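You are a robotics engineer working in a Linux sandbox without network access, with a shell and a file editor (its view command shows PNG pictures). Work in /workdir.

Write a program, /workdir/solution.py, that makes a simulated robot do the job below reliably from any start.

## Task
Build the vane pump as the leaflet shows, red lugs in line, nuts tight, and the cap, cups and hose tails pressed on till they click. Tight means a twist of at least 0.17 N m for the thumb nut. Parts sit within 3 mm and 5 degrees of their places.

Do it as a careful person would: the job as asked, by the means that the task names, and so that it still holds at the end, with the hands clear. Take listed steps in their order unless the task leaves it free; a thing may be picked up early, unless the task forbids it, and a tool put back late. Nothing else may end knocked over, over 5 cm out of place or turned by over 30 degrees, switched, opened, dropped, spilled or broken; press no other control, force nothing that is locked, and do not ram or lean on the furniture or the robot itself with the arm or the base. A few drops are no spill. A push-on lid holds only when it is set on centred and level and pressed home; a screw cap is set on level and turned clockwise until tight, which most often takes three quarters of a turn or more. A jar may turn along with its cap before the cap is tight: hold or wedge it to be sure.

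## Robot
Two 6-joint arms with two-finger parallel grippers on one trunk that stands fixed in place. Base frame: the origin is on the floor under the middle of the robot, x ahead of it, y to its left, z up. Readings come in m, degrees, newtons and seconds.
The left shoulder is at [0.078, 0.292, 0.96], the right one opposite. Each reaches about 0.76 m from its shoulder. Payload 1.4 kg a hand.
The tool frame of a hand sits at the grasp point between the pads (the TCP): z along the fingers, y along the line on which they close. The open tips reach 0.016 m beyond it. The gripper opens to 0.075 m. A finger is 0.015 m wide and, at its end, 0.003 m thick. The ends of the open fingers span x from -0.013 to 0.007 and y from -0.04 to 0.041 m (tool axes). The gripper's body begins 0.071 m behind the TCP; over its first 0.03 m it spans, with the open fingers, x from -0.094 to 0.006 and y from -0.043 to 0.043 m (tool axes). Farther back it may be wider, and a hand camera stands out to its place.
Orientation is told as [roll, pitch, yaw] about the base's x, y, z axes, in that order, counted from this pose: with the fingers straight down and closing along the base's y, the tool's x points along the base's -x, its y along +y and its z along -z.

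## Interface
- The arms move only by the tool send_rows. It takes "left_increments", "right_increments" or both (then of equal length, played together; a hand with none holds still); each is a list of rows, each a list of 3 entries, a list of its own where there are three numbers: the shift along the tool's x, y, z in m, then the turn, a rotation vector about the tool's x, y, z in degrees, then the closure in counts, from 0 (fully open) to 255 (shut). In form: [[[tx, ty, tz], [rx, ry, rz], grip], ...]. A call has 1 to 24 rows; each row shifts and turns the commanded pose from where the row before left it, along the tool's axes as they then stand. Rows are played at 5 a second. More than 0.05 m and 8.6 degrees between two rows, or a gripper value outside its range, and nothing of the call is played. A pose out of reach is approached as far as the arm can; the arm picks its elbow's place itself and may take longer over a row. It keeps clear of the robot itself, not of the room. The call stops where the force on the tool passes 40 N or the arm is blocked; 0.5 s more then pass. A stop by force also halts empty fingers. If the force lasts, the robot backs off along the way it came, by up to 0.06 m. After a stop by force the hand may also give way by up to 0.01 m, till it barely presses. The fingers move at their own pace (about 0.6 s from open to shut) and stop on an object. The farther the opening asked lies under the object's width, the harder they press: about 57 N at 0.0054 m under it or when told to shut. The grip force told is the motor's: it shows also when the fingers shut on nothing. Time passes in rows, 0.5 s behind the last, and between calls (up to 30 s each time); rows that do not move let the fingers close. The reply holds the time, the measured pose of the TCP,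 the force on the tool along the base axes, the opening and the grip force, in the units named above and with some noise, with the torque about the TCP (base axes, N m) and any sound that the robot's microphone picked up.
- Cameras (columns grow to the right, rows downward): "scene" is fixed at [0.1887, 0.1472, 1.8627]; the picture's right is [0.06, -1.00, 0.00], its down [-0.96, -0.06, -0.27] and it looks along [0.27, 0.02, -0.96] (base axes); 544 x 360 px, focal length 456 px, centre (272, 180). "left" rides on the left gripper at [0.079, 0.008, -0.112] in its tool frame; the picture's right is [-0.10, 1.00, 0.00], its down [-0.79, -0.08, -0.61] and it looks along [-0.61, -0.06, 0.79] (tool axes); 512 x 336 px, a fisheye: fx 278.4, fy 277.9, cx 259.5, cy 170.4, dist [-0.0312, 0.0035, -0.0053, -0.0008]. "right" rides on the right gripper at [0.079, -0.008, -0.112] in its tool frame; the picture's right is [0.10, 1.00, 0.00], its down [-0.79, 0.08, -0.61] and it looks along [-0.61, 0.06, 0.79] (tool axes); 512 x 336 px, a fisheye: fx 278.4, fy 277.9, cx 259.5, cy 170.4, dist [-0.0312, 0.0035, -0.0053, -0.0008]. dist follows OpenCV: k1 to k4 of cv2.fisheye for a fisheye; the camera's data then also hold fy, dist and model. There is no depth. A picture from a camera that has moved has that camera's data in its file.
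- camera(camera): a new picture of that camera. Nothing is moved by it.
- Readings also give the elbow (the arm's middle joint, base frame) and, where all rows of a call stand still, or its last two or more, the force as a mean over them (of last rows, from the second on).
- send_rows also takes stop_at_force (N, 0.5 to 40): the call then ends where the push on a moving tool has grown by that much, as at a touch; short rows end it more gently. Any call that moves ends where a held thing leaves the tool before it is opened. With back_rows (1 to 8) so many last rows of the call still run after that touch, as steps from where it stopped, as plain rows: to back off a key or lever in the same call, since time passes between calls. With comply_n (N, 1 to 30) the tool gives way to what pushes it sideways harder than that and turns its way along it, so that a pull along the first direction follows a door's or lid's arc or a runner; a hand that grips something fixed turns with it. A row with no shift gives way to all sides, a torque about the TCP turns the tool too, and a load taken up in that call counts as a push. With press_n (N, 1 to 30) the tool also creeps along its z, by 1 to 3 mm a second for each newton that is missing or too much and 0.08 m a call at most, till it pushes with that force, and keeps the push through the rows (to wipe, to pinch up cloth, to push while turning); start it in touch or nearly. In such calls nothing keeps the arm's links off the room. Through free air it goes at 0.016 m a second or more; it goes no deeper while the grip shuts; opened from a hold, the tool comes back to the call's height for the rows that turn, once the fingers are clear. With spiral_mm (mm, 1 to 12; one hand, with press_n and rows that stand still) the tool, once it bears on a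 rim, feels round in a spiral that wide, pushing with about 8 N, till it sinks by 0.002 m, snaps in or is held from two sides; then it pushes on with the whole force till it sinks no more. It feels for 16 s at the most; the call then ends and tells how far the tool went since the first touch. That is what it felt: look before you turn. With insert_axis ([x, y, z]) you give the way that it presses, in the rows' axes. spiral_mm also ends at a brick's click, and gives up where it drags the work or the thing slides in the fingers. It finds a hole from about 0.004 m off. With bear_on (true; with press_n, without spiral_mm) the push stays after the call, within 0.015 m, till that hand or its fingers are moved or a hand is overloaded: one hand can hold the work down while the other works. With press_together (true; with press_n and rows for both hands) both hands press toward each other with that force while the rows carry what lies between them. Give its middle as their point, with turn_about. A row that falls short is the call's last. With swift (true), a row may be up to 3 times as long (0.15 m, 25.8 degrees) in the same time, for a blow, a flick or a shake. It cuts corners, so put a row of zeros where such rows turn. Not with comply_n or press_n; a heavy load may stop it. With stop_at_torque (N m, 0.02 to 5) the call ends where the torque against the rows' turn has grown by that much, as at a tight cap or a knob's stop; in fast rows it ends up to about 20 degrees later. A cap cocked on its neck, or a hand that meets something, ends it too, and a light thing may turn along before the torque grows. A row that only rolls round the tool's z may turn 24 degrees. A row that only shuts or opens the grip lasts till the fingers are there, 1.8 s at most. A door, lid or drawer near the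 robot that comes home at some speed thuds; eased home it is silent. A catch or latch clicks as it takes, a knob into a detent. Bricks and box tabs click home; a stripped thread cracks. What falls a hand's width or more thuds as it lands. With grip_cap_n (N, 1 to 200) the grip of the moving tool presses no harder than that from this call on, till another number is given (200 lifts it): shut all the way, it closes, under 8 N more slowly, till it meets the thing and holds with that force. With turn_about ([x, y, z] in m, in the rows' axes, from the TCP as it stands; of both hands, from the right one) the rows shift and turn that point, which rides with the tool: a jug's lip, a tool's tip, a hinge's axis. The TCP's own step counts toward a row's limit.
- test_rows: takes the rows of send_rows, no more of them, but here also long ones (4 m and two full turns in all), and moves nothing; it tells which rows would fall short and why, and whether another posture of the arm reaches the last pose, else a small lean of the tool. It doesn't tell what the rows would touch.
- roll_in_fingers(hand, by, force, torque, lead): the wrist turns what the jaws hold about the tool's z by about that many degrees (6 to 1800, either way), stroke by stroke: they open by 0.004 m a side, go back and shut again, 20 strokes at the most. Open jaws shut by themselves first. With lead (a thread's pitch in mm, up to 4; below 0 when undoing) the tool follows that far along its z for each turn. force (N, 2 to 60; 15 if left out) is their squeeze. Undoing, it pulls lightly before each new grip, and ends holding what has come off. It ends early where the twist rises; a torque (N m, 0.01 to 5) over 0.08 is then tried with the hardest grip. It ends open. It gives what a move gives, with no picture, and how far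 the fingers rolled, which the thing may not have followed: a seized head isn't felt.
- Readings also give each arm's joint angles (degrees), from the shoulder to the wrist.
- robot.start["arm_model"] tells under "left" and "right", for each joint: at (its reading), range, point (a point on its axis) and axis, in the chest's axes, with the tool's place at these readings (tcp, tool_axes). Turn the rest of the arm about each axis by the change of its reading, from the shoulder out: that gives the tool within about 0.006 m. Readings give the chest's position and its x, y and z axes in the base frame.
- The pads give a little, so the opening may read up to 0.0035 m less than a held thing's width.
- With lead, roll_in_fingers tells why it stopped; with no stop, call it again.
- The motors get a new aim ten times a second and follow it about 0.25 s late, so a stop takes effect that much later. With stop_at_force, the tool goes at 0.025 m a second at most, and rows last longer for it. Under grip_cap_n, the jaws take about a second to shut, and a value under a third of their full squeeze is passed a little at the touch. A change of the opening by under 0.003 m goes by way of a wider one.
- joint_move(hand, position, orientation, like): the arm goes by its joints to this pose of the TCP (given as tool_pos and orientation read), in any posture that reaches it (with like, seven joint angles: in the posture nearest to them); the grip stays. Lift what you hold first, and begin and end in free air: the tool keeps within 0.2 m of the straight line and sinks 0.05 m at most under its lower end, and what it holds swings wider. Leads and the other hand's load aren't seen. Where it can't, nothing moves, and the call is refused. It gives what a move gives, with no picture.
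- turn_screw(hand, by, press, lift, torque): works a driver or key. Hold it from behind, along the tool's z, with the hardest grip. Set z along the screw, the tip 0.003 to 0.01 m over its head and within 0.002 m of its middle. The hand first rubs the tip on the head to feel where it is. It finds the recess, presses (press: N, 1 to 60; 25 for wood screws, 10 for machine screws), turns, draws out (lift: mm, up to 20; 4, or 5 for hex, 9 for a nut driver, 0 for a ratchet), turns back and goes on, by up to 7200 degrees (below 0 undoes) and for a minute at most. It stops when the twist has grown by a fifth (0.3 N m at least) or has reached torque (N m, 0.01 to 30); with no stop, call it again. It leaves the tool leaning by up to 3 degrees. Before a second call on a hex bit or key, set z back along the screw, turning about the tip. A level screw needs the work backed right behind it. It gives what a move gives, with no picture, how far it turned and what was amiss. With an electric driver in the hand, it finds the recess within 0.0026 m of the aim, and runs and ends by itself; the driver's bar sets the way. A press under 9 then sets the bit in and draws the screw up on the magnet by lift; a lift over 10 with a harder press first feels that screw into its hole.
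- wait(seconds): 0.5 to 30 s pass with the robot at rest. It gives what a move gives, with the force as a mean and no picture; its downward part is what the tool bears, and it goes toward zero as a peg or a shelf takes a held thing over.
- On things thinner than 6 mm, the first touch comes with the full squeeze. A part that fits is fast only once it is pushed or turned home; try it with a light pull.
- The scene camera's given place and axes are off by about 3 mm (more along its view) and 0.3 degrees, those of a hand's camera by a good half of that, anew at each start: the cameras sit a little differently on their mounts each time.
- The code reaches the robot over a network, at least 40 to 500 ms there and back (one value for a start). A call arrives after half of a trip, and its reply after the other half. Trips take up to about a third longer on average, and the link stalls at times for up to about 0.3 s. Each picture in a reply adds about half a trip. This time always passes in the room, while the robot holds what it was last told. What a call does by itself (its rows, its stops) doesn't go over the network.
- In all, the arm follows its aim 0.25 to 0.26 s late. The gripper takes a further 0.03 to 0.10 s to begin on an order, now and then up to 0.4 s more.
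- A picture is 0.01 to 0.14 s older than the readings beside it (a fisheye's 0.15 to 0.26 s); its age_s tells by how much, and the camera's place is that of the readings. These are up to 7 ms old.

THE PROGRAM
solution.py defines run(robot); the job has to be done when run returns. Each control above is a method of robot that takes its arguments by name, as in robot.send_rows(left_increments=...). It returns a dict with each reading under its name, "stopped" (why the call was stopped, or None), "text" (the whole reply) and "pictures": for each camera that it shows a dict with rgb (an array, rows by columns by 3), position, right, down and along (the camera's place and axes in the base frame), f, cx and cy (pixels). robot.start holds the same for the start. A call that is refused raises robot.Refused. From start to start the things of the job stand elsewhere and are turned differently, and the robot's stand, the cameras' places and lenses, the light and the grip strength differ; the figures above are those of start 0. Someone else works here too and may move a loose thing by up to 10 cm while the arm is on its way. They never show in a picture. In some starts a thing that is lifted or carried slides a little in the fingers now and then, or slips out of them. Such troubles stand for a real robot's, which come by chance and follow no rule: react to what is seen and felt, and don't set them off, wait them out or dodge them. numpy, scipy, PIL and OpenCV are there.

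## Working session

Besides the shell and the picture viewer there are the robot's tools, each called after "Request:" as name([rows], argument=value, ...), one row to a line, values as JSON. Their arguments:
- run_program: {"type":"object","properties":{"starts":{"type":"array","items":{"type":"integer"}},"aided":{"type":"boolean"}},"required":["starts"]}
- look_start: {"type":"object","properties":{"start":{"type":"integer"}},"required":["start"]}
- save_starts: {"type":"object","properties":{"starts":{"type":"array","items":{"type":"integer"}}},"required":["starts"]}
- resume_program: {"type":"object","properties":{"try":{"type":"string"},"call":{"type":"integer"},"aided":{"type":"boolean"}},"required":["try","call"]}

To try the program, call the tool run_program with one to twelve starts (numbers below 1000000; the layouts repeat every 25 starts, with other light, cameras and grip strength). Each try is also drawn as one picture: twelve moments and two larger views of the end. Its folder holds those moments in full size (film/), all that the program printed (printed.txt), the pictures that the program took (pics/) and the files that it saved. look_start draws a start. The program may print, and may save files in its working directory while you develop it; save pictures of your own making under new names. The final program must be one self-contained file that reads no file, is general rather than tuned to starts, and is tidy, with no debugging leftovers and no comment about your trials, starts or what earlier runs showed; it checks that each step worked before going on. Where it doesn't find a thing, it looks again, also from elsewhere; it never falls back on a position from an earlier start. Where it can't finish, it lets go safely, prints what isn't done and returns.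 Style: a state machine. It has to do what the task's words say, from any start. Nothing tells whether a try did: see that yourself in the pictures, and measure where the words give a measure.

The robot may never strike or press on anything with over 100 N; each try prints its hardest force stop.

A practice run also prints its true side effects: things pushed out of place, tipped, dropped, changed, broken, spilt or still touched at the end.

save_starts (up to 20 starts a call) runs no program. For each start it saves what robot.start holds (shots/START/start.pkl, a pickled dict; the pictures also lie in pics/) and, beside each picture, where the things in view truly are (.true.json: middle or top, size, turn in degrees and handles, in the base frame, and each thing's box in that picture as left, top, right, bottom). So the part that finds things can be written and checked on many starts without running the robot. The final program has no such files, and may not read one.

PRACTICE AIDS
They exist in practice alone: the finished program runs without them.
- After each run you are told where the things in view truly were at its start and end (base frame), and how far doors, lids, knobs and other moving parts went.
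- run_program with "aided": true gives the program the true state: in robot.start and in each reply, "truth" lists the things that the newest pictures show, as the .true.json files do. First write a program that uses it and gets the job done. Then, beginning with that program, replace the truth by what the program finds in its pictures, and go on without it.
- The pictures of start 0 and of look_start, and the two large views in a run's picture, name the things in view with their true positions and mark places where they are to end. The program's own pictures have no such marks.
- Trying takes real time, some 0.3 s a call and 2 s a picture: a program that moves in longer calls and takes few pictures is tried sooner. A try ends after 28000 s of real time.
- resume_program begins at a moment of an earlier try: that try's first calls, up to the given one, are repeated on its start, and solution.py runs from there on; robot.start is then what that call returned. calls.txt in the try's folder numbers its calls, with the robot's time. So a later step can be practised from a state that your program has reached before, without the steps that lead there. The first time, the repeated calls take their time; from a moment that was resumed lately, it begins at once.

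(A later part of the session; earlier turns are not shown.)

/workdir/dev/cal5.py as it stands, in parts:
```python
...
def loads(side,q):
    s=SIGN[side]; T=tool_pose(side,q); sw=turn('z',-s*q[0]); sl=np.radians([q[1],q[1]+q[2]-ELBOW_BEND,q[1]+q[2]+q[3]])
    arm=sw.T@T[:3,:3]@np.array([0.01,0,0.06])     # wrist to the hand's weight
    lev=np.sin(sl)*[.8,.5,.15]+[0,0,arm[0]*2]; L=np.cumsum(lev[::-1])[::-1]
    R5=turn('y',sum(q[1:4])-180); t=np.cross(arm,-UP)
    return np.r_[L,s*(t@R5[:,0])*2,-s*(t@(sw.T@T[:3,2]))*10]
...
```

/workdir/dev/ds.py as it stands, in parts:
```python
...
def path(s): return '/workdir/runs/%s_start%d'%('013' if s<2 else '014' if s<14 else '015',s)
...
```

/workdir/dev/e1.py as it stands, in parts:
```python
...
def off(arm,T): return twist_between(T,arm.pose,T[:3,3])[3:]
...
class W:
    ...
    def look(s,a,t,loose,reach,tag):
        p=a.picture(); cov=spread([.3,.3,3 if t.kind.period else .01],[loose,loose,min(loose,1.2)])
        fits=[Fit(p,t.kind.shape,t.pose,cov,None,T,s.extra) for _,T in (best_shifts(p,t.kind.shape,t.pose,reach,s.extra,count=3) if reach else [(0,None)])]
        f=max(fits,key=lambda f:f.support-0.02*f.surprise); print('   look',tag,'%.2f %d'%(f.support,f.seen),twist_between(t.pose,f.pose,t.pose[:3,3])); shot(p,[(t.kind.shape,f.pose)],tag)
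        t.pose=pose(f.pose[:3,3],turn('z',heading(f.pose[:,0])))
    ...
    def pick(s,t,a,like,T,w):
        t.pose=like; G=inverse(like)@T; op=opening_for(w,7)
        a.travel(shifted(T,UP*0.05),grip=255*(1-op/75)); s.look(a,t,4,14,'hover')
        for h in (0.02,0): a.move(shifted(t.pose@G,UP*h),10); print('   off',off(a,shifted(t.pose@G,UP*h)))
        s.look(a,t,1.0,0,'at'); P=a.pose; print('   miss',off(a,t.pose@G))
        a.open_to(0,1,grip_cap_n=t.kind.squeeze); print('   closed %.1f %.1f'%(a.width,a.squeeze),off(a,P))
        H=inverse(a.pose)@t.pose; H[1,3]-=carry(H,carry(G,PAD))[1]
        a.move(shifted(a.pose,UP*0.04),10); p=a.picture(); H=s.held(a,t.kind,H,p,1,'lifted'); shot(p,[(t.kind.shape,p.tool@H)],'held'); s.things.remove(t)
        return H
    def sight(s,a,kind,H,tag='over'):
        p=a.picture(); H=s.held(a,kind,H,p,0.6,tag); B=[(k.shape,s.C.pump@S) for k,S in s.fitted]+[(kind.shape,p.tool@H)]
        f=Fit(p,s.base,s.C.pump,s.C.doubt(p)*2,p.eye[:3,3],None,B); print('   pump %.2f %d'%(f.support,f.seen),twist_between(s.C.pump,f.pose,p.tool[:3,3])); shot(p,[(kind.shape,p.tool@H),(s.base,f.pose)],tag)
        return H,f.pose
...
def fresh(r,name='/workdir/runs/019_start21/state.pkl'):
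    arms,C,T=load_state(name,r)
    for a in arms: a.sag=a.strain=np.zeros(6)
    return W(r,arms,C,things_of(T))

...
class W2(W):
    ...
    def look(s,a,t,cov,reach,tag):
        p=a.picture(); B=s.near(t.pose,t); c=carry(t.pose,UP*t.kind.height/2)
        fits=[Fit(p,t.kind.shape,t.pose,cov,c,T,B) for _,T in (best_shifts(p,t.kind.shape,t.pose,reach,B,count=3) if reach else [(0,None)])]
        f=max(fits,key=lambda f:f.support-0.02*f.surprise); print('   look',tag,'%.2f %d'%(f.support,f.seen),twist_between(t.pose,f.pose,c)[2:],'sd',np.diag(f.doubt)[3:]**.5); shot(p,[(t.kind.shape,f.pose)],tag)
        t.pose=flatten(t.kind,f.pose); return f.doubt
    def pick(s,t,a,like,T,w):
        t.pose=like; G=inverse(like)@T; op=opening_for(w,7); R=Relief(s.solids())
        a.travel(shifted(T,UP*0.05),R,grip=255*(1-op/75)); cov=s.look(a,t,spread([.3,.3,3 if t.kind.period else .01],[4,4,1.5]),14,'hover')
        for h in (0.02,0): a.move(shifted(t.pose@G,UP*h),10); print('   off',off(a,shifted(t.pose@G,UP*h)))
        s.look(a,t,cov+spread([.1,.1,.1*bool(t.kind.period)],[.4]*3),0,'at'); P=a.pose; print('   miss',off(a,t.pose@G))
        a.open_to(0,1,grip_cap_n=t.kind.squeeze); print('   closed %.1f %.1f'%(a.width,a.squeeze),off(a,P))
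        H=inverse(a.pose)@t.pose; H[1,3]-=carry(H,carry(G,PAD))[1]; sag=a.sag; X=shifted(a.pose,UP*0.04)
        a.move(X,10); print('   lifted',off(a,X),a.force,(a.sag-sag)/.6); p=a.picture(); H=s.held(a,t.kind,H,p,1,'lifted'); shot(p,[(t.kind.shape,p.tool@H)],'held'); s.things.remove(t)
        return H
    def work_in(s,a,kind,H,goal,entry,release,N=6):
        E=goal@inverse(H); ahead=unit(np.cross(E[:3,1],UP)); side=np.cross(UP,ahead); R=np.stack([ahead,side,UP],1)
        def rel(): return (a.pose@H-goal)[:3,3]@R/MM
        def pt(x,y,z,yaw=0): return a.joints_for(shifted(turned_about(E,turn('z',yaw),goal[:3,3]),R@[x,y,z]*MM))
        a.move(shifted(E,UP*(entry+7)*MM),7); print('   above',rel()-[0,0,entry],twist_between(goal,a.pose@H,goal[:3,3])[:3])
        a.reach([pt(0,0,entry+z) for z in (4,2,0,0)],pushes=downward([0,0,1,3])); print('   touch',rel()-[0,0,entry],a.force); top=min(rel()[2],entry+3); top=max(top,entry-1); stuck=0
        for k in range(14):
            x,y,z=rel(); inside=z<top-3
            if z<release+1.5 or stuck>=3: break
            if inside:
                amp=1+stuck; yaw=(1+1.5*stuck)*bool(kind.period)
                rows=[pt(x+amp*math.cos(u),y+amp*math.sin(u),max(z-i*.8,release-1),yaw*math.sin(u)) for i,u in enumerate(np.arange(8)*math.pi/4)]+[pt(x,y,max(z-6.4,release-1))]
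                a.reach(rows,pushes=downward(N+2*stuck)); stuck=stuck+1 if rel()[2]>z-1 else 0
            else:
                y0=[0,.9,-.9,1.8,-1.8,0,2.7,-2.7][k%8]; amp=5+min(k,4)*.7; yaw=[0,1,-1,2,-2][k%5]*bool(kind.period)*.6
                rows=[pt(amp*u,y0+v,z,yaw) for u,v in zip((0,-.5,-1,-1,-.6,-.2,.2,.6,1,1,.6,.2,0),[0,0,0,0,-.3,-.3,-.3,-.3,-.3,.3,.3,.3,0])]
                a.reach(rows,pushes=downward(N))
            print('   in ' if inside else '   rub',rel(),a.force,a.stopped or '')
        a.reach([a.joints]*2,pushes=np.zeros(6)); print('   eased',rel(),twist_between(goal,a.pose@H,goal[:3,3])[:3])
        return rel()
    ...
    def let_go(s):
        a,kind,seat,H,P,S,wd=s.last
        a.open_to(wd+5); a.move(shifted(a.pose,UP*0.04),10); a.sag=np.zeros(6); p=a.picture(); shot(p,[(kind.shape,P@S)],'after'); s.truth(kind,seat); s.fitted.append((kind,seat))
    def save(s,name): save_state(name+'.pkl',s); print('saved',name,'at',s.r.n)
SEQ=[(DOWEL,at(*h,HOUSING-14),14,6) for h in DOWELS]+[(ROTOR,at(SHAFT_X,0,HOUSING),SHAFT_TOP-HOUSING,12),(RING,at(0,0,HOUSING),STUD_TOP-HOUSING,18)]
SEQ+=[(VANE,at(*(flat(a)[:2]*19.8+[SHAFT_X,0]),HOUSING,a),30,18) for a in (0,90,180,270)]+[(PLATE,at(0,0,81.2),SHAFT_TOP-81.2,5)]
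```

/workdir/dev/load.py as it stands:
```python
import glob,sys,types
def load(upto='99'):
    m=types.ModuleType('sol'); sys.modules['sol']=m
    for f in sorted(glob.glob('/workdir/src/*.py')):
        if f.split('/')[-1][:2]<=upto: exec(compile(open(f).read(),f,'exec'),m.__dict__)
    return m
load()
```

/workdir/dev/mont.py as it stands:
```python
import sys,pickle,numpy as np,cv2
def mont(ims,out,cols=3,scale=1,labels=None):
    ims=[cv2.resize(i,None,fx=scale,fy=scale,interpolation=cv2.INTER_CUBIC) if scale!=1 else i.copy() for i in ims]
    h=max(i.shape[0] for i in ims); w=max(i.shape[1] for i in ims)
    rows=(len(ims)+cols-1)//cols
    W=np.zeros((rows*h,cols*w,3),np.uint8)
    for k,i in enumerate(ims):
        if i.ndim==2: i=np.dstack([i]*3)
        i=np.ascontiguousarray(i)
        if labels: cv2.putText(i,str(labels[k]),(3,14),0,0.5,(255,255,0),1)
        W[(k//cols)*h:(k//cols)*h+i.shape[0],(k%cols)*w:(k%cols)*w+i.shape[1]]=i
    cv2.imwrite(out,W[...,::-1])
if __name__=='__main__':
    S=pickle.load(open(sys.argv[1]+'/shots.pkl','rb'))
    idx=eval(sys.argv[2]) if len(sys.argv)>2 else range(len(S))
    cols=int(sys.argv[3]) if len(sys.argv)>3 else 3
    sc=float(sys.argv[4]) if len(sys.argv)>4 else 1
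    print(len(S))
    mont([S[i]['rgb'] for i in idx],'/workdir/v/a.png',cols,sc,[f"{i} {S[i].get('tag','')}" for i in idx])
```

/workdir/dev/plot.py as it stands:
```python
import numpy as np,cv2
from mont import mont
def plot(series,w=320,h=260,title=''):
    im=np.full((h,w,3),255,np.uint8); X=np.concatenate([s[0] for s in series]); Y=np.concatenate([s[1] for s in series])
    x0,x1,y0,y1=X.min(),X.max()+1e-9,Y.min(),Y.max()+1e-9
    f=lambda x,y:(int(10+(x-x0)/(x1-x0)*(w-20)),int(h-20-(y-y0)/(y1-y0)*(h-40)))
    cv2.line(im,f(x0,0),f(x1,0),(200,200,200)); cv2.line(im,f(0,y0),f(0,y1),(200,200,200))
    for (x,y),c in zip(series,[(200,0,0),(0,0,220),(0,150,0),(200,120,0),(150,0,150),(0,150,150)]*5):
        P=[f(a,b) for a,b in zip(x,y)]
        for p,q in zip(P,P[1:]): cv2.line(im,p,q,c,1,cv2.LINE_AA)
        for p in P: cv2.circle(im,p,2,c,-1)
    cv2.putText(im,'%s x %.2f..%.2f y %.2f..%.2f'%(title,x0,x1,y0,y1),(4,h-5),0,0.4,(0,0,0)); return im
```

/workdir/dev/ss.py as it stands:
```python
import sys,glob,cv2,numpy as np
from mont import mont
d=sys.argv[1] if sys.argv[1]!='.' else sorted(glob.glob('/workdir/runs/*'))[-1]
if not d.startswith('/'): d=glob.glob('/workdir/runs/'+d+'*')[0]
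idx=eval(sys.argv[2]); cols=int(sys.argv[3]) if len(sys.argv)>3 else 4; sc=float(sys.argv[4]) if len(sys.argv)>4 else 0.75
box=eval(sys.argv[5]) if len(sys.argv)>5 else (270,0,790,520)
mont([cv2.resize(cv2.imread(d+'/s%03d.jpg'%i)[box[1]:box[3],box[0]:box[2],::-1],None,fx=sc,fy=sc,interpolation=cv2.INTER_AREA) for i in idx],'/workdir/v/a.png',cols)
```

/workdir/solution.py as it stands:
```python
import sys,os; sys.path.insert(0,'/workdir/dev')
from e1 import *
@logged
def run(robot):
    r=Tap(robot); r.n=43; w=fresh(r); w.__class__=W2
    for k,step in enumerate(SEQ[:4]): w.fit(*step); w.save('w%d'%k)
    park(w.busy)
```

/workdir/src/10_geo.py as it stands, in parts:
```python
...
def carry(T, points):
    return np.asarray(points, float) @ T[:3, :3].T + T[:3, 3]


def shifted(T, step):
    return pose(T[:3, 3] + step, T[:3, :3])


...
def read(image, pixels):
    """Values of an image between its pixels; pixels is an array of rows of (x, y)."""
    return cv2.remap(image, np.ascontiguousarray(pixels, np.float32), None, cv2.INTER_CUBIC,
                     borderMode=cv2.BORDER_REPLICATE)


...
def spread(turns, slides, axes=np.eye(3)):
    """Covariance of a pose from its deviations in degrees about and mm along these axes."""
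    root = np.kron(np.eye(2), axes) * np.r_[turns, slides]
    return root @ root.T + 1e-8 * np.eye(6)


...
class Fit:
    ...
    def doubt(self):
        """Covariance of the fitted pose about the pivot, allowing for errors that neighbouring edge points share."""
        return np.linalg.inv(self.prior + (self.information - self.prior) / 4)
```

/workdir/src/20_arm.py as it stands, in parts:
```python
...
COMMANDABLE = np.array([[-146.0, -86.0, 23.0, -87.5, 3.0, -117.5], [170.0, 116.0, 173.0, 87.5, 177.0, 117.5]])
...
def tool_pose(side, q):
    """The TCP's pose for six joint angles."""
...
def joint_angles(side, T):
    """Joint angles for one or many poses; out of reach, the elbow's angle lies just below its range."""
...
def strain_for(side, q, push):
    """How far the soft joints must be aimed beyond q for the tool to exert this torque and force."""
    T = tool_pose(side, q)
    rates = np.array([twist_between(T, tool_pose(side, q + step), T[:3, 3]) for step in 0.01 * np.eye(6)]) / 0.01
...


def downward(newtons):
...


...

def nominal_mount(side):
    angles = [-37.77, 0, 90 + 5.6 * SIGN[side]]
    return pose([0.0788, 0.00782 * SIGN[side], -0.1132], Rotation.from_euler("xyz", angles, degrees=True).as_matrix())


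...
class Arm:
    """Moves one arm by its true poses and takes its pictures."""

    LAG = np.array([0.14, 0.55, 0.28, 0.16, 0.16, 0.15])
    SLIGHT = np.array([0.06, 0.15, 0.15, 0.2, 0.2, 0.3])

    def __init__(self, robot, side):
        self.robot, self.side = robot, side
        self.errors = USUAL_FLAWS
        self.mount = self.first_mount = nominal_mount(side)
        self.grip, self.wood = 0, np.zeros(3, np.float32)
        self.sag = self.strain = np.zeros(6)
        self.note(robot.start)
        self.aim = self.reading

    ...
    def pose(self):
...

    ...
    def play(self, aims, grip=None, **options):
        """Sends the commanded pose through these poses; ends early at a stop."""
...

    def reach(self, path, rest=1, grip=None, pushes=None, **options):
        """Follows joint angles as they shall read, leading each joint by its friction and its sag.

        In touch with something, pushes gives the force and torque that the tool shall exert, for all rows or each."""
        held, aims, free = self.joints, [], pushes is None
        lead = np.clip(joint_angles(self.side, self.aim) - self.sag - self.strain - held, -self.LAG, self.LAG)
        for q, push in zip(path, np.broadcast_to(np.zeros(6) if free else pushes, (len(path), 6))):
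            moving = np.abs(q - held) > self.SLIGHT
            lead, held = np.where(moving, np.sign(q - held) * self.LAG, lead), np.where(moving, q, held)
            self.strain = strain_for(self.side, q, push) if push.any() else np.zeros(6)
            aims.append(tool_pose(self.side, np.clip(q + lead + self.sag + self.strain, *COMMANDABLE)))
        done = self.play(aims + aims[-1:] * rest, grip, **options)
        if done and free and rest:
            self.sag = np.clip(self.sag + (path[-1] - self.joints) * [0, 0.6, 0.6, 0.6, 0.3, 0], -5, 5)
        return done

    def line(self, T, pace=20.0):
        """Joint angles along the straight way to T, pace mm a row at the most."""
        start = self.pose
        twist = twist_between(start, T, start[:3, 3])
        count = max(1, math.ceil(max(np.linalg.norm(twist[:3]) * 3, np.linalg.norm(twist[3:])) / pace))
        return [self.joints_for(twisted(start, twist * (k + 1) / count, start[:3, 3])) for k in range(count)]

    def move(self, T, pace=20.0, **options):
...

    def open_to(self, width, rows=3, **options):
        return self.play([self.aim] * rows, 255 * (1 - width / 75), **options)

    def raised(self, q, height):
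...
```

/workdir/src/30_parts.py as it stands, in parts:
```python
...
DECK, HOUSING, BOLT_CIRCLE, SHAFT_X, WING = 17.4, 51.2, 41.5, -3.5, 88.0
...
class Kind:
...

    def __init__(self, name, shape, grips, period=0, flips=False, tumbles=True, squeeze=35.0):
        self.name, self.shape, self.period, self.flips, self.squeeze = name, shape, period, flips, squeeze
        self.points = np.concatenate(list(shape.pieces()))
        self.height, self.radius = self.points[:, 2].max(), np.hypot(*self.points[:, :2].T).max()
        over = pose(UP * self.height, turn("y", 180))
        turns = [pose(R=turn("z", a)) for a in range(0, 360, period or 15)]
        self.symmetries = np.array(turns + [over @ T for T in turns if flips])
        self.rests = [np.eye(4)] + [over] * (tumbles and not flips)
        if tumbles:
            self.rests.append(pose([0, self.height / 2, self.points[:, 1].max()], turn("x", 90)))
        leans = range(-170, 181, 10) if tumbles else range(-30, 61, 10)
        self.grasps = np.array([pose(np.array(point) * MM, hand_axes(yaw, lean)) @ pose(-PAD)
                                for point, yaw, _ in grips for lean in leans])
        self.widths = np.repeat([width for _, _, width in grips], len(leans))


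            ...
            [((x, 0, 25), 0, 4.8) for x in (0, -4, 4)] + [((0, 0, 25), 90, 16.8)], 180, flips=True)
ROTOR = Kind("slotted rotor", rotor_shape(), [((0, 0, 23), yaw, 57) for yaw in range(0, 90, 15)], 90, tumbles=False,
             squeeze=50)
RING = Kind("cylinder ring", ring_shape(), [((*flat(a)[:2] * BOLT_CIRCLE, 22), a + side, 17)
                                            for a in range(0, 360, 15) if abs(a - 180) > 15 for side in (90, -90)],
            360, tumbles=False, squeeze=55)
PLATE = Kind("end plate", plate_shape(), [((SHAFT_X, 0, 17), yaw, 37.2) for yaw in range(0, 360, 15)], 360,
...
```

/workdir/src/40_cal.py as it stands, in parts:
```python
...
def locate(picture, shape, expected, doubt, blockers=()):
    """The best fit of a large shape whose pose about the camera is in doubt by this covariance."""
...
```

```bash
cd /workdir; cat $(ls -d runs/* | tail -1)/log.txt | tr -s ' '; cd dev; python ss.py . '[3,4,8,9,10,11,13,14,15,16,18,19]' 4 0.6 '(170,0,890,480)'
```

```text
## dowel pin 1.5 right [16. 67. 51. 35. 91. 2.] lift 2.2 call 43 t 76.8
 look hover 0.50 61 [ 0. -0.97 2.49 -0.3 ] sd [1.58 0.59 1.34]
 off [ 0.55 -0.58 1.79]
 off [ 0.86 -0.47 1.87]
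 look at 0.44 61 [ 0. 0.58 1.06 -0.63] sd [1.41 0.54 1.01]
 miss [ 0.27 -1.53 2.5 ]
 closed 6.8 35.6 [-2.29 -0.99 -6.22]
 lifted [-3.11 -0.7 -8.27] [-0.1 0.2 -2.2] [ 0. 0.36 -2.57 2. -0.06 0. ]
 held lifted 0.51 15 [ 0.01 -1.54 -0.01 -0.51 0.01 -0.08]
 held over 0.55 14 [ 0.04 -0.19 -0.01 -0.05 -0.03 0.02]
 pump 0.24 422 [-0.52 0.33 0.72 -0.33 1.3 -2.03]
 above [ 0.39 -0.93 8.98] [ 0.14 -0.22 -0.44]
 touch [-0.27 -1.41 1.23] [-0.2 -0.8 5.3]
 rub [-0.68 -2.29 15.06] [1.6 2.3 6.7] 
 rub [-0.19 -1.22 15.09] [2. 1.8 5.7] 
 rub [-0.67 -2.34 15.03] [2.9 1.8 7.5] 
 rub [-0.24 -1.08 15.04] [1.9 1.5 7. ] 
 rub [-0.36 -2.46 15.19] [1.7 1.8 6.1] 
 rub [ 0.06 -2.04 15.18] [2.6 1.3 7.2] 
 rub [ 0.48 -1.39 15.13] [2.7 1.8 6.6] 
 rub [ 0.5 -3.17 15.37] [3.2 2.7 6.9] 
 rub [ 0.54 -3.29 15.08] [3.6 2.9 7.5] 
 rub [ 1.29 -2.02 15.29] [3.8 2.6 6.5] 
 rub [ 1.28 -3.01 15.13] [2.8 2.2 6.6] 
 rub [ 1.97 -1.47 15.2 ] [1.9 2. 5.9] 
 rub [ 1.75 -3.94 15.04] [1.1 1.4 6.4] 
 rub [ 2.28 -2.8 15.19] [5.2 4.2 6.2] 
 eased [ 3.78 -3.26 17.79] [ 0.15 0.2 -0.46]
 TRUTH [ 4.52 2.22 14.8 ] foot 52 tilt 0 yaw -21.0
saved w0 at 73
## dowel pin 1.9 right [23. 63. 64. 16. 95. 8.] lift 0.1 call 73 t 148.1
 look hover 0.64 61 [ 0. -1.25 1.71 -1.26] sd [1.86 0.72 1.24]
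 off [ 1.06 -1.06 2.19]
 off [ 0.28 -0.05 1.42]
 look at 0.63 61 [ 0. 1.11 2.07 -1.27] sd [1.45 0.53 0.6 ]
 miss [-0.84 -2.12 2.7 ]
 closed 6.9 36.7 [-0.86 -1.09 -2.64]
 lifted [-0.69 0.32 -7.98] [-4.6 -1.5 -0.2] [ 0. -1.01 0.3 0.18 -0.04 0. ]
 held lifted 0.71 22 [-0.38 -0.02 0.23 -0.2 0.52 -0.23]
 held over 0.64 20 [ 0.02 -0.77 -0.01 -0.65 -0.02 -0.31]
 pump 0.83 477 [ 0.24 0.31 0.43 -2. 2.42 0.17]
 above [-1.95 1.85 10.87] [-0.18 -0.02 -0.33]
 touch [-2.12 1.11 -1.01] [0.5 0.1 4.5]
 rub [-2.02 0.67 12.47] [1.7 1.7 6.4] 
 rub [-0.84 1.08 12.59] [2. 1.4 5.6] 
 rub [-1.36 -0.17 12.77] [2.3 1.5 5.7] 
 rub [-1.92 -2.15 3.41] [3.3 2.6 1.1] 
 in [-0.86 -1.03 1.61] [-1.5 -1.2 7.6] 
 in [-0.69 -0.99 1.75] [ 0.4 -1.1 6.3] 
 in [-0.99 -0.89 1.47] [2.8 0.6 9.2] 
 eased [ 1.32 -0.52 2.88] [ 0.62 -0.06 0.09]
 TRUTH [-0.43 1.1 2.8 ] foot 40 tilt 0 yaw -82.0
saved w1 at 96
## slotted rotor 1.3 left [ 53. 30. 122. -1. 90. 2.] lift 0.0 call 96 t 60.8
 look hover 0.83 218 [-0.51 -0.03 1.75 -0.15] sd [0.33 0.42 0.47]
 off [-0.54 0.67 -0.45]
 off [-1.24 -0.76 0.43]
 look at 0.79 234 [-0.06 0.69 0.03 -0.07] sd [0.27 0.34 0.22]
 miss [-1.94 -0.7 0.5 ]
 closed 57.6 49.5 [ 0.29 -0. -0.47]
 lifted [-10.1 14.71 -16.27] [-0.2 -0.1 -7.2] [ 0. -1.33 -1.39 -1.21 0.01 0. ]
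 held lifted 0.85 186 [ 0.21 -0.51 0.02 -0.09 -0.08 0.56]
 held over 0.78 186 [-0.03 0.04 -0.05 0.01 0.01 0.01]
 pump 0.75 332 [-0.22 0.13 -0.32 0.39 -0.33 0.67]
 above [-2.31 1.54 8.25] [0.56 0.37 0.29]
 touch [-3.39 0.06 -0.13] [-0.3 -0.1 2.1]
 rub [-4.04 1.01 54. ] [ 2.2 -0.4 2.4] 
 rub [-3.87 0.84 53.89] [ 1.9 -0.2 2.8] 
 rub [-3.87 1.06 53.98] [1.8 0.3 3.6] 
 rub [-4.28 2. 53.87] [ 1.2 -1.3 3.1] 
 rub [-3.09 0.26 34.33] [ 5.9 -3.3 -5.1] 
 in [-2.51 0.85 16.51] [ 1.5 -1.2 -3.5] 
 in [-2.28 0.9 -0.56] [ 2.5 -1.4 -1.3] 
 eased [-0.33 0.73 0.28] [-0.34 -0.27 -0.47]
 TRUTH [-0.21 0.14 0.8 ] foot 52 tilt 0 yaw -89.0
saved w2 at 120
## cylinder ring 3.2 left [ 9. 58. 65. 51. 97. 49.] lift 16.6 call 120 t 239.6
 look hover 0.89 315 [-0.27 -1.49 0.2 0.51] sd [0.15 0.2 0.32]
 off [ 0. -0.18 1.21]
 off [ 0.25 -1.07 1.26]
 look at 0.89 275 [-0.2 -0.39 -1.47 0.41] sd [0.12 0.16 0.2 ]
 miss [0.73 0.47 0.85]
 closed 17.7 50.0 [-2.05 0.61 -1.31]
 lifted [ -5.19 0.78 -15.57] [-3.9 1.3 -3.2] [ 0. -1.32 -1.24 1.16 0.05 0. ]
 held lifted 0.93 239 [ 0.32 -0.35 3.51 0.14 -0.85 0.37]
 held over 0.93 239 [-0.05 0.02 0.11 0.11 -0.14 -0.01]
 pump 0.79 322 [-0.24 -0.02 -0.23 0.21 -0.34 1. ]
 above [-0.93 -3.42 7.83] [0.36 0.38 0.39]
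 touch [-1.17 -1.01 -7.48] [-0.3 0.2 -2.7]
 in [ 0.66 -1. 26.61] [ 0. 0.4 -0.8] 
 in [ 0.41 -0.33 22.44] [-3.9 2.5 2.7] 
 in [ 0.84 -0.24 22.16] [-1.4 1.1 7.5] 
 in [ 0.97 -0.5 21.45] [-4.3 3. 6.5] 
 in [ 1.13 -0.76 21.06] [-4.2 3.1 8.1] 
 eased [ 0.2 -0.23 22.76] [-0.17 -0.02 -0.02]
 TRUTH [-3.71 0.14 25.8 ] foot 73 tilt 4 yaw -90.0
saved w3 at 141
real 144.05541515350342
```

View /workdir/v/a.png

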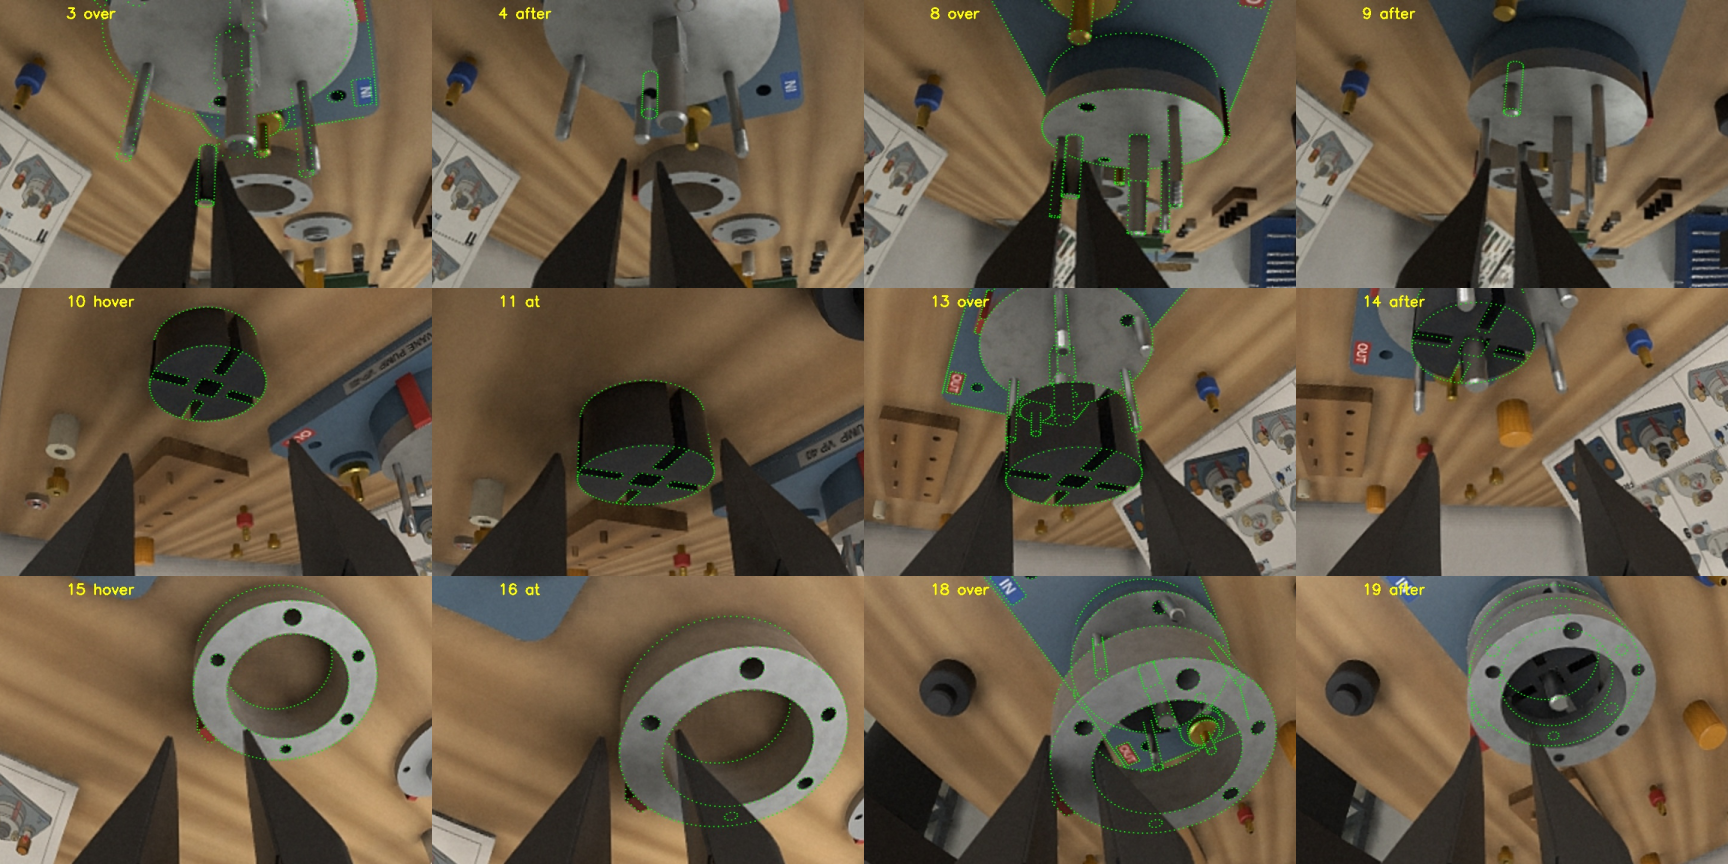

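```bash
cd /workdir/dev; cat > lag2.py <<'E'
from lib1 import *
import glob
from plot import *
ims=[]
data={}
for d in sys.argv[1:]:
  for f in glob.glob('/workdir/runs/%s*/lags.pkl'%d):
    for l in pickle.load(open(f,'rb')):
        if not l['ok'] or l['width']>16 and l['width']<60 and 0: continue
        A=np.r_[[l['a0']],l['aims']]; 
        if np.abs(l['aims'][-1]-l['q']).max()>2.2 or np.linalg.norm(l['force'])>5: continue
        q=l['q']; sl=np.radians([q[1],q[1]+q[2]-ELBOW_BEND,q[1]+q[2]+q[3]]); loads=np.cumsum((np.sin(sl)*[0.8,0.5,0.27])[::-1])[::-1]
        for j in range(6):
            x=A[:,j]; far=np.flatnonzero(np.abs(x-x[-1])>2.2)
            if not len(far): continue
            s=np.sign(x[-1]-x[far[-1]])
            if (np.diff(x[far[-1]:])*s).min()<-0.03: continue
            data.setdefault((l['side'],j),[]).append((s,loads[min(max(j-1,0),2)],x[-1]-q[j],int(f.split('start')[1].split('/')[0])))
for side in SIGN:
    for j in range(6):
        D=np.array(data[side,j]); s,L,y=D[:,:3].T; X=np.c_[s,s*np.abs(L),1+0*s,L]; c=np.linalg.lstsq(X,y,rcond=None)[0]
        print(side,j+1,len(D),c,'rms %.2f'%np.std(y-X@c),'plain %.2f %.2f rms %.2f'%(*np.polyfit(s,y,1),np.std(y-np.polyval(np.polyfit(s,y,1),s))))
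        ims.append(plot([(L[m][np.argsort(L[m])],y[m][np.argsort(L[m])]) for m in (s>0,s<0)],title='j%d'%(j+1)))
mont(ims,'/workdir/v/a.png',6)
E
python lag2.py 018 019 02
```

```text
left 1 43 [ 0.25 -0.11 -0.14  0.12] rms 0.23 plain 0.19 -0.07 rms 0.24
left 2 53 [ 0.44 -0.08 -0.19  0.42] rms 0.34 plain 0.45 0.11 rms 0.36
left 3 56 [ 1.07 -1.02 -1.37  2.11] rms 0.61 plain 0.55 -0.27 rms 0.61
left 4 57 [0.29 0.64 0.07 0.34] rms 0.55 plain 0.32 0.08 rms 0.55
left 5 12 [-0.02  6.77 -0.03  3.82] rms 0.47 plain 0.16 -0.03 rms 0.48
left 6 49 [ 0.32 -0.72 -0.03  0.81] rms 0.24 plain 0.28 -0.01 rms 0.24
right 1 128 [ 0.34 -0.2  -0.07  0.09] rms 0.22 plain 0.21 -0.02 rms 0.23
right 2 202 [ 0.23  0.51  0.02 -0.03] rms 0.40 plain 0.62 0.03 rms 0.43
right 3 218 [-0.02  0.75  0.05 -0.48] rms 0.49 plain 0.40 -0.23 rms 0.50
right 4 231 [ 0.26  0.32  0.   -0.3 ] rms 0.51 plain 0.29 -0.02 rms 0.51
right 5 109 [ 0.29  0.28 -0.12  0.42] rms 0.20 plain 0.33 -0.06 rms 0.20
right 6 120 [ 0.18  0.22 -0.07 -0.08] rms 0.26 plain 0.21 -0.07 rms 0.26
```

View /workdir/v/a.png

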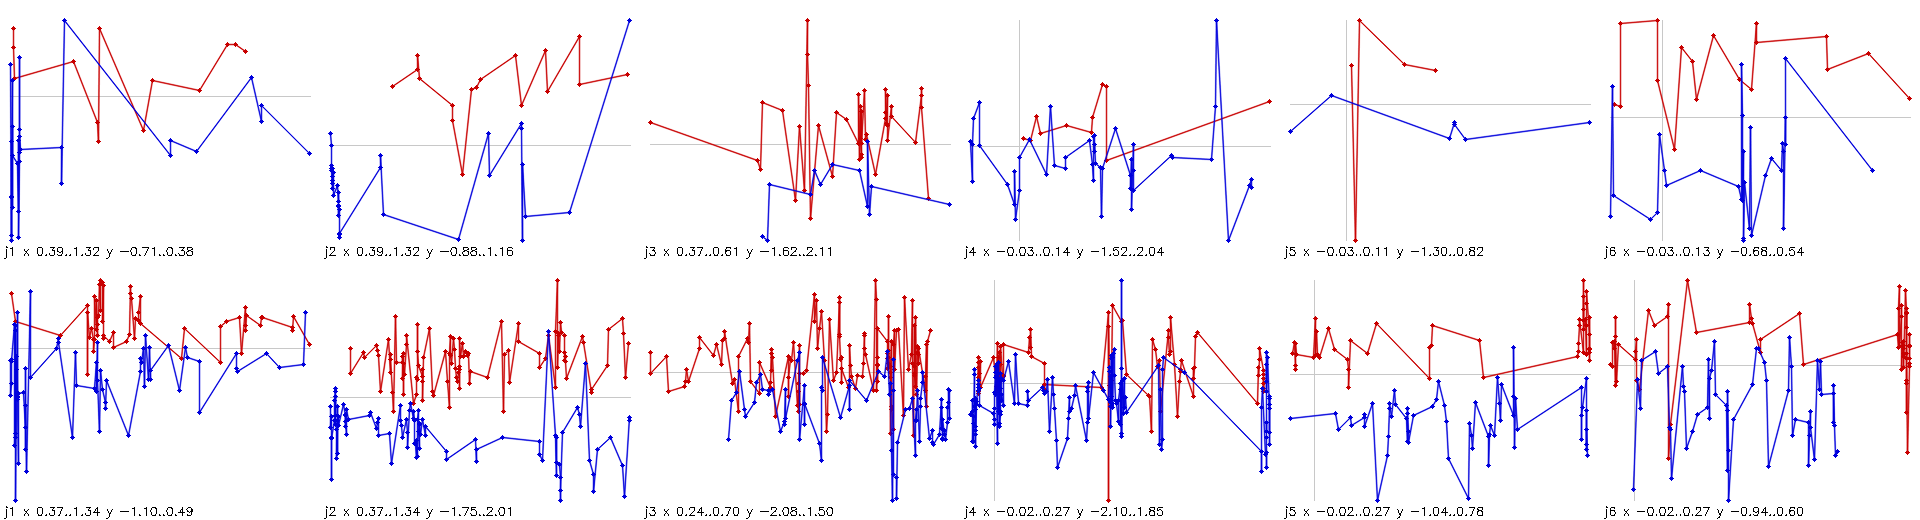

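```bash
cd /workdir
python - <<'E'
p='/workdir/src/20_arm.py'; s=open(p).read()
a=s.index('    def reach(self, path'); b=s.index('    def line(self, T')
s=s[:a]+'''    def aim_for(self, q, push, lead=0.0):
        """The pose to command for the joints to read q while the tool bears its load and exerts this push."""
        T = tool_pose(self.side, q)
        push = push + np.r_[np.cross(T[:3, :3] @ self.load_point, UP), UP] * self.weight
        self.strain = self.sag + (strain_for(self.side, q, push) if push.any() else 0)
        return tool_pose(self.side, np.clip(q + lead + self.strain, *COMMANDABLE))

    def reach(self, path, rest=3, grip=None, pushes=None, **options):
        """Follows joint angles as they shall read, leading each joint by its friction.

        In touch with something, pushes gives the torque and force that the tool shall exert, in all rows or each."""
        held, aims, free = self.joints, [], pushes is None
        lead = np.clip(joint_angles(self.side, self.aim) - self.strain - held, -self.LAG, self.LAG)
        for q, push in zip(path, np.broadcast_to(np.zeros(6) if free else pushes, (len(path), 6))):
            moving = np.abs(q - held) > self.SLIGHT
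            lead, held = np.where(moving, np.sign(q - held) * self.LAG, lead), np.where(moving, q, held)
            aims.append(self.aim_for(q, push, lead))
        done = self.play(aims + aims[-1:] * rest, grip, **options)
        if done and free and rest:
            self.sag = np.clip(self.sag + (path[-1] - self.joints) * [0, 0.3, 0.3, 0.3, 0.2, 0], -2, 2)
        return done

'''+s[b:]
s=s.replace("LAG = np.array([0.14, 0.55, 0.28, 0.16, 0.16, 0.15])","LAG = np.array([0.17, 0.6, 0.38, 0.22, 0.24, 0.2])")
s=s.replace("        self.sag = self.strain = np.zeros(6)","        self.sag = self.strain = np.array([0, 0, -0.2, 0, 0, 0])\n        self.weight, self.load_point = 0.0, np.zeros(3)")
s=s.replace('''    def open_to(self, width, rows=3, **options):
        return self.play([self.aim] * rows, 255 * (1 - width / 75), **options)
''','''    def ease(self):
        """Takes all strain off the joints, so that the tool stays where it is."""
        return self.play([self.aim_for(self.joints, np.zeros(6))])

    def open_to(self, width, **options):
        return self.play([self.aim], grip_for(width), **options)
''')
s=s.replace('''def nominal_mount(side):''','''def grip_for(width):
    return 255 * (1 - width / 75)


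def nominal_mount(side):''')
open(p,'w').write(s)
p='/workdir/src/30_parts.py'; s=open(p).read()
s=s.replace("tumbles=True, squeeze=35.0):","tumbles=True, weight=0.3):").replace('''self.period, self.flips, self.squeeze = name, shape, period, flips, squeeze
''','''self.period, self.flips, self.weight = name, shape, period, flips, weight
        self.squeeze = 35.0 if weight < 1 else 55.0
''')
s=s.replace("90, tumbles=False,\n             squeeze=50)","90, tumbles=False,\n             weight=4.7)").replace("squeeze=55)","weight=3.5)").replace("squeeze=50)","weight=1.8)")
open(p,'w').write(s)
p='/workdir/dev/e1.py'; s=open(p).read()
s=s.replace("for a in arms: a.sag=a.strain=np.zeros(6)","for a in arms: a.sag=a.strain=np.array([0,0,-.2,0,0,0]); a.weight=0; a.load_point=np.zeros(3)")
s=s.replace("""s.look(a,t,cov+spread([.1,.1,.1*bool(t.kind.period)],[.4]*3),0,'at'); P=a.pose; print('   miss',off(a,t.pose@G))
""","""s.look(a,t,cov+spread([.1,.1,.1*bool(t.kind.period)],[.4]*3),0,'at'); P=a.pose; print('   miss',off(a,t.pose@G)); a.ease(); print('   eased',off(a,P))
""")
s=s.replace("sag=a.sag; X=shifted(a.pose,UP*0.04)","sag=a.sag; X=shifted(a.pose,UP*0.04); a.weight=t.kind.weight; a.load_point=carry(H,UP*t.kind.height/2)")
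s=s.replace("f=Fit(p,s.base,s.C.pump,s.C.doubt(p)*2,p.eye[:3,3],None,B);","f=locate(p,s.base,s.C.pump,s.C.doubt(p)*4,B);")
s=s.replace("a.open_to(0,1,grip_cap_n","a.open_to(0,grip_cap_n")
s=s.replace("a.reach([a.joints]*2,pushes=np.zeros(6)); print('   eased'","a.ease(); print('   eased'")
s=s.replace("a.open_to(wd+5); a.move(shifted(a.pose,UP*0.04),10); a.sag=np.zeros(6);","a.weight=0; a.ease(); a.open_to(wd+5); a.move(shifted(a.pose,UP*0.04),10);")
s=s.replace("HOUSING-14),14,6)","40),HOUSING-40,6)")
s=s.replace("a.reach(rows,pushes=downward(N+2*stuck))","a.reach(rows,1,pushes=downward(N+2*stuck))").replace("a.reach(rows,pushes=downward(N))","a.reach(rows,1,pushes=downward(N))")
s=s.replace("for h in (0.02,0): a.move(shifted(t.pose@G,UP*h),10); print('   off',off(a,shifted(t.pose@G,UP*h)))\n        s.look(a,t,cov","a.move(t.pose@G,10)\n        s.look(a,t,cov")
open(p,'w').write(s)
E
sed -i 's/SEQ\[:4\]/SEQ/' solution.py
```

```text
(no output)
```

Request:
resume_program(try="019_start21", call=43, aided=true)

```text
start 21: the program ran to its end; ended at 595 s after 239 calls; force stops 0; side effects: none; picture: runs/027_start21/film.png
truly, at the start (base frame, m): slotted rotor middle [0.302, -0.022, 0.755], turned -81.0 degrees; cylinder ring middle [0.504, 0.246, 0.755], turned 70.0 degrees; end plate middle [0.471, 0.421, 0.75], turned 111.0 degrees; carbon vane middle [0.306, 0.421, 0.763], turned -2.0 degrees; carbon vane middle [0.305, 0.389, 0.763], turned -2.0 degrees; carbon vane middle [0.303, 0.357, 0.763], turned -2.0 degrees; carbon vane middle [0.302, 0.325, 0.763], turned -2.0 degrees; ball bearing middle [0.25, -0.294, 0.744], turned 21.0 degrees; felt filter middle [0.251, -0.128, 0.753], turned 59.0 degrees; felt filter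 middle [0.309, -0.38, 0.753], turned -70.0 degrees; thumb nut middle [0.262, -0.209, 0.752], turned 109.0 degrees; thumb nut middle [0.596, -0.365, 0.752], turned 136.0 degrees; thumb nut middle [0.611, -0.287, 0.752], turned -83.0 degrees; blue hose tail middle [0.594, 0.037, 0.761], turned 133.0 degrees; red hose tail middle [0.481, -0.206, 0.761], turned 29.0 degrees; bearing cap middle [0.298, 0.094, 0.757], turned -43.0 degrees
truly, at the end (base frame, m): slotted rotor middle [0.447, 0.045, 0.807], turned -90.0 degrees; cylinder ring middle [0.435, 0.026, 0.826], turned -103.0 degrees; end plate middle [0.444, 0.036, 0.863], turned -89.0 degrees; carbon vane middle [0.489, 0.12, 0.767], turned 91.0 degrees; carbon vane middle [0.595, 0.056, 0.748], turned -174.0 degrees; dowel pin middle [0.471, 0.081, 0.794], turned -24.0 degrees; ball bearing middle [0.25, -0.294, 0.744], turned 21.0 degrees; felt filter middle [0.251, -0.128, 0.753], turned 59.0 degrees; felt filter middle [0.309, -0.38, 0.753], turned -70.0 degrees; thumb nut middle [0.262, -0.209, 0.752], turned 109.0 degrees; thumb nut middle [0.596, -0.365, 0.752], turned 136.0 degrees; thumb nut middle [0.611, -0.287, 0.752], turned -83.0 degrees; blue hose tail middle [0.594, 0.037, 0.761], turned 133.0 degrees; red hose tail middle [0.481, -0.206, 0.761], turned 29.0 degrees; bearing cap middle [0.298, 0.094, 0.757], turned -43.0 degrees; filter cup middle [0.557, -0.117, 0.76], turned 8.0 degrees
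```

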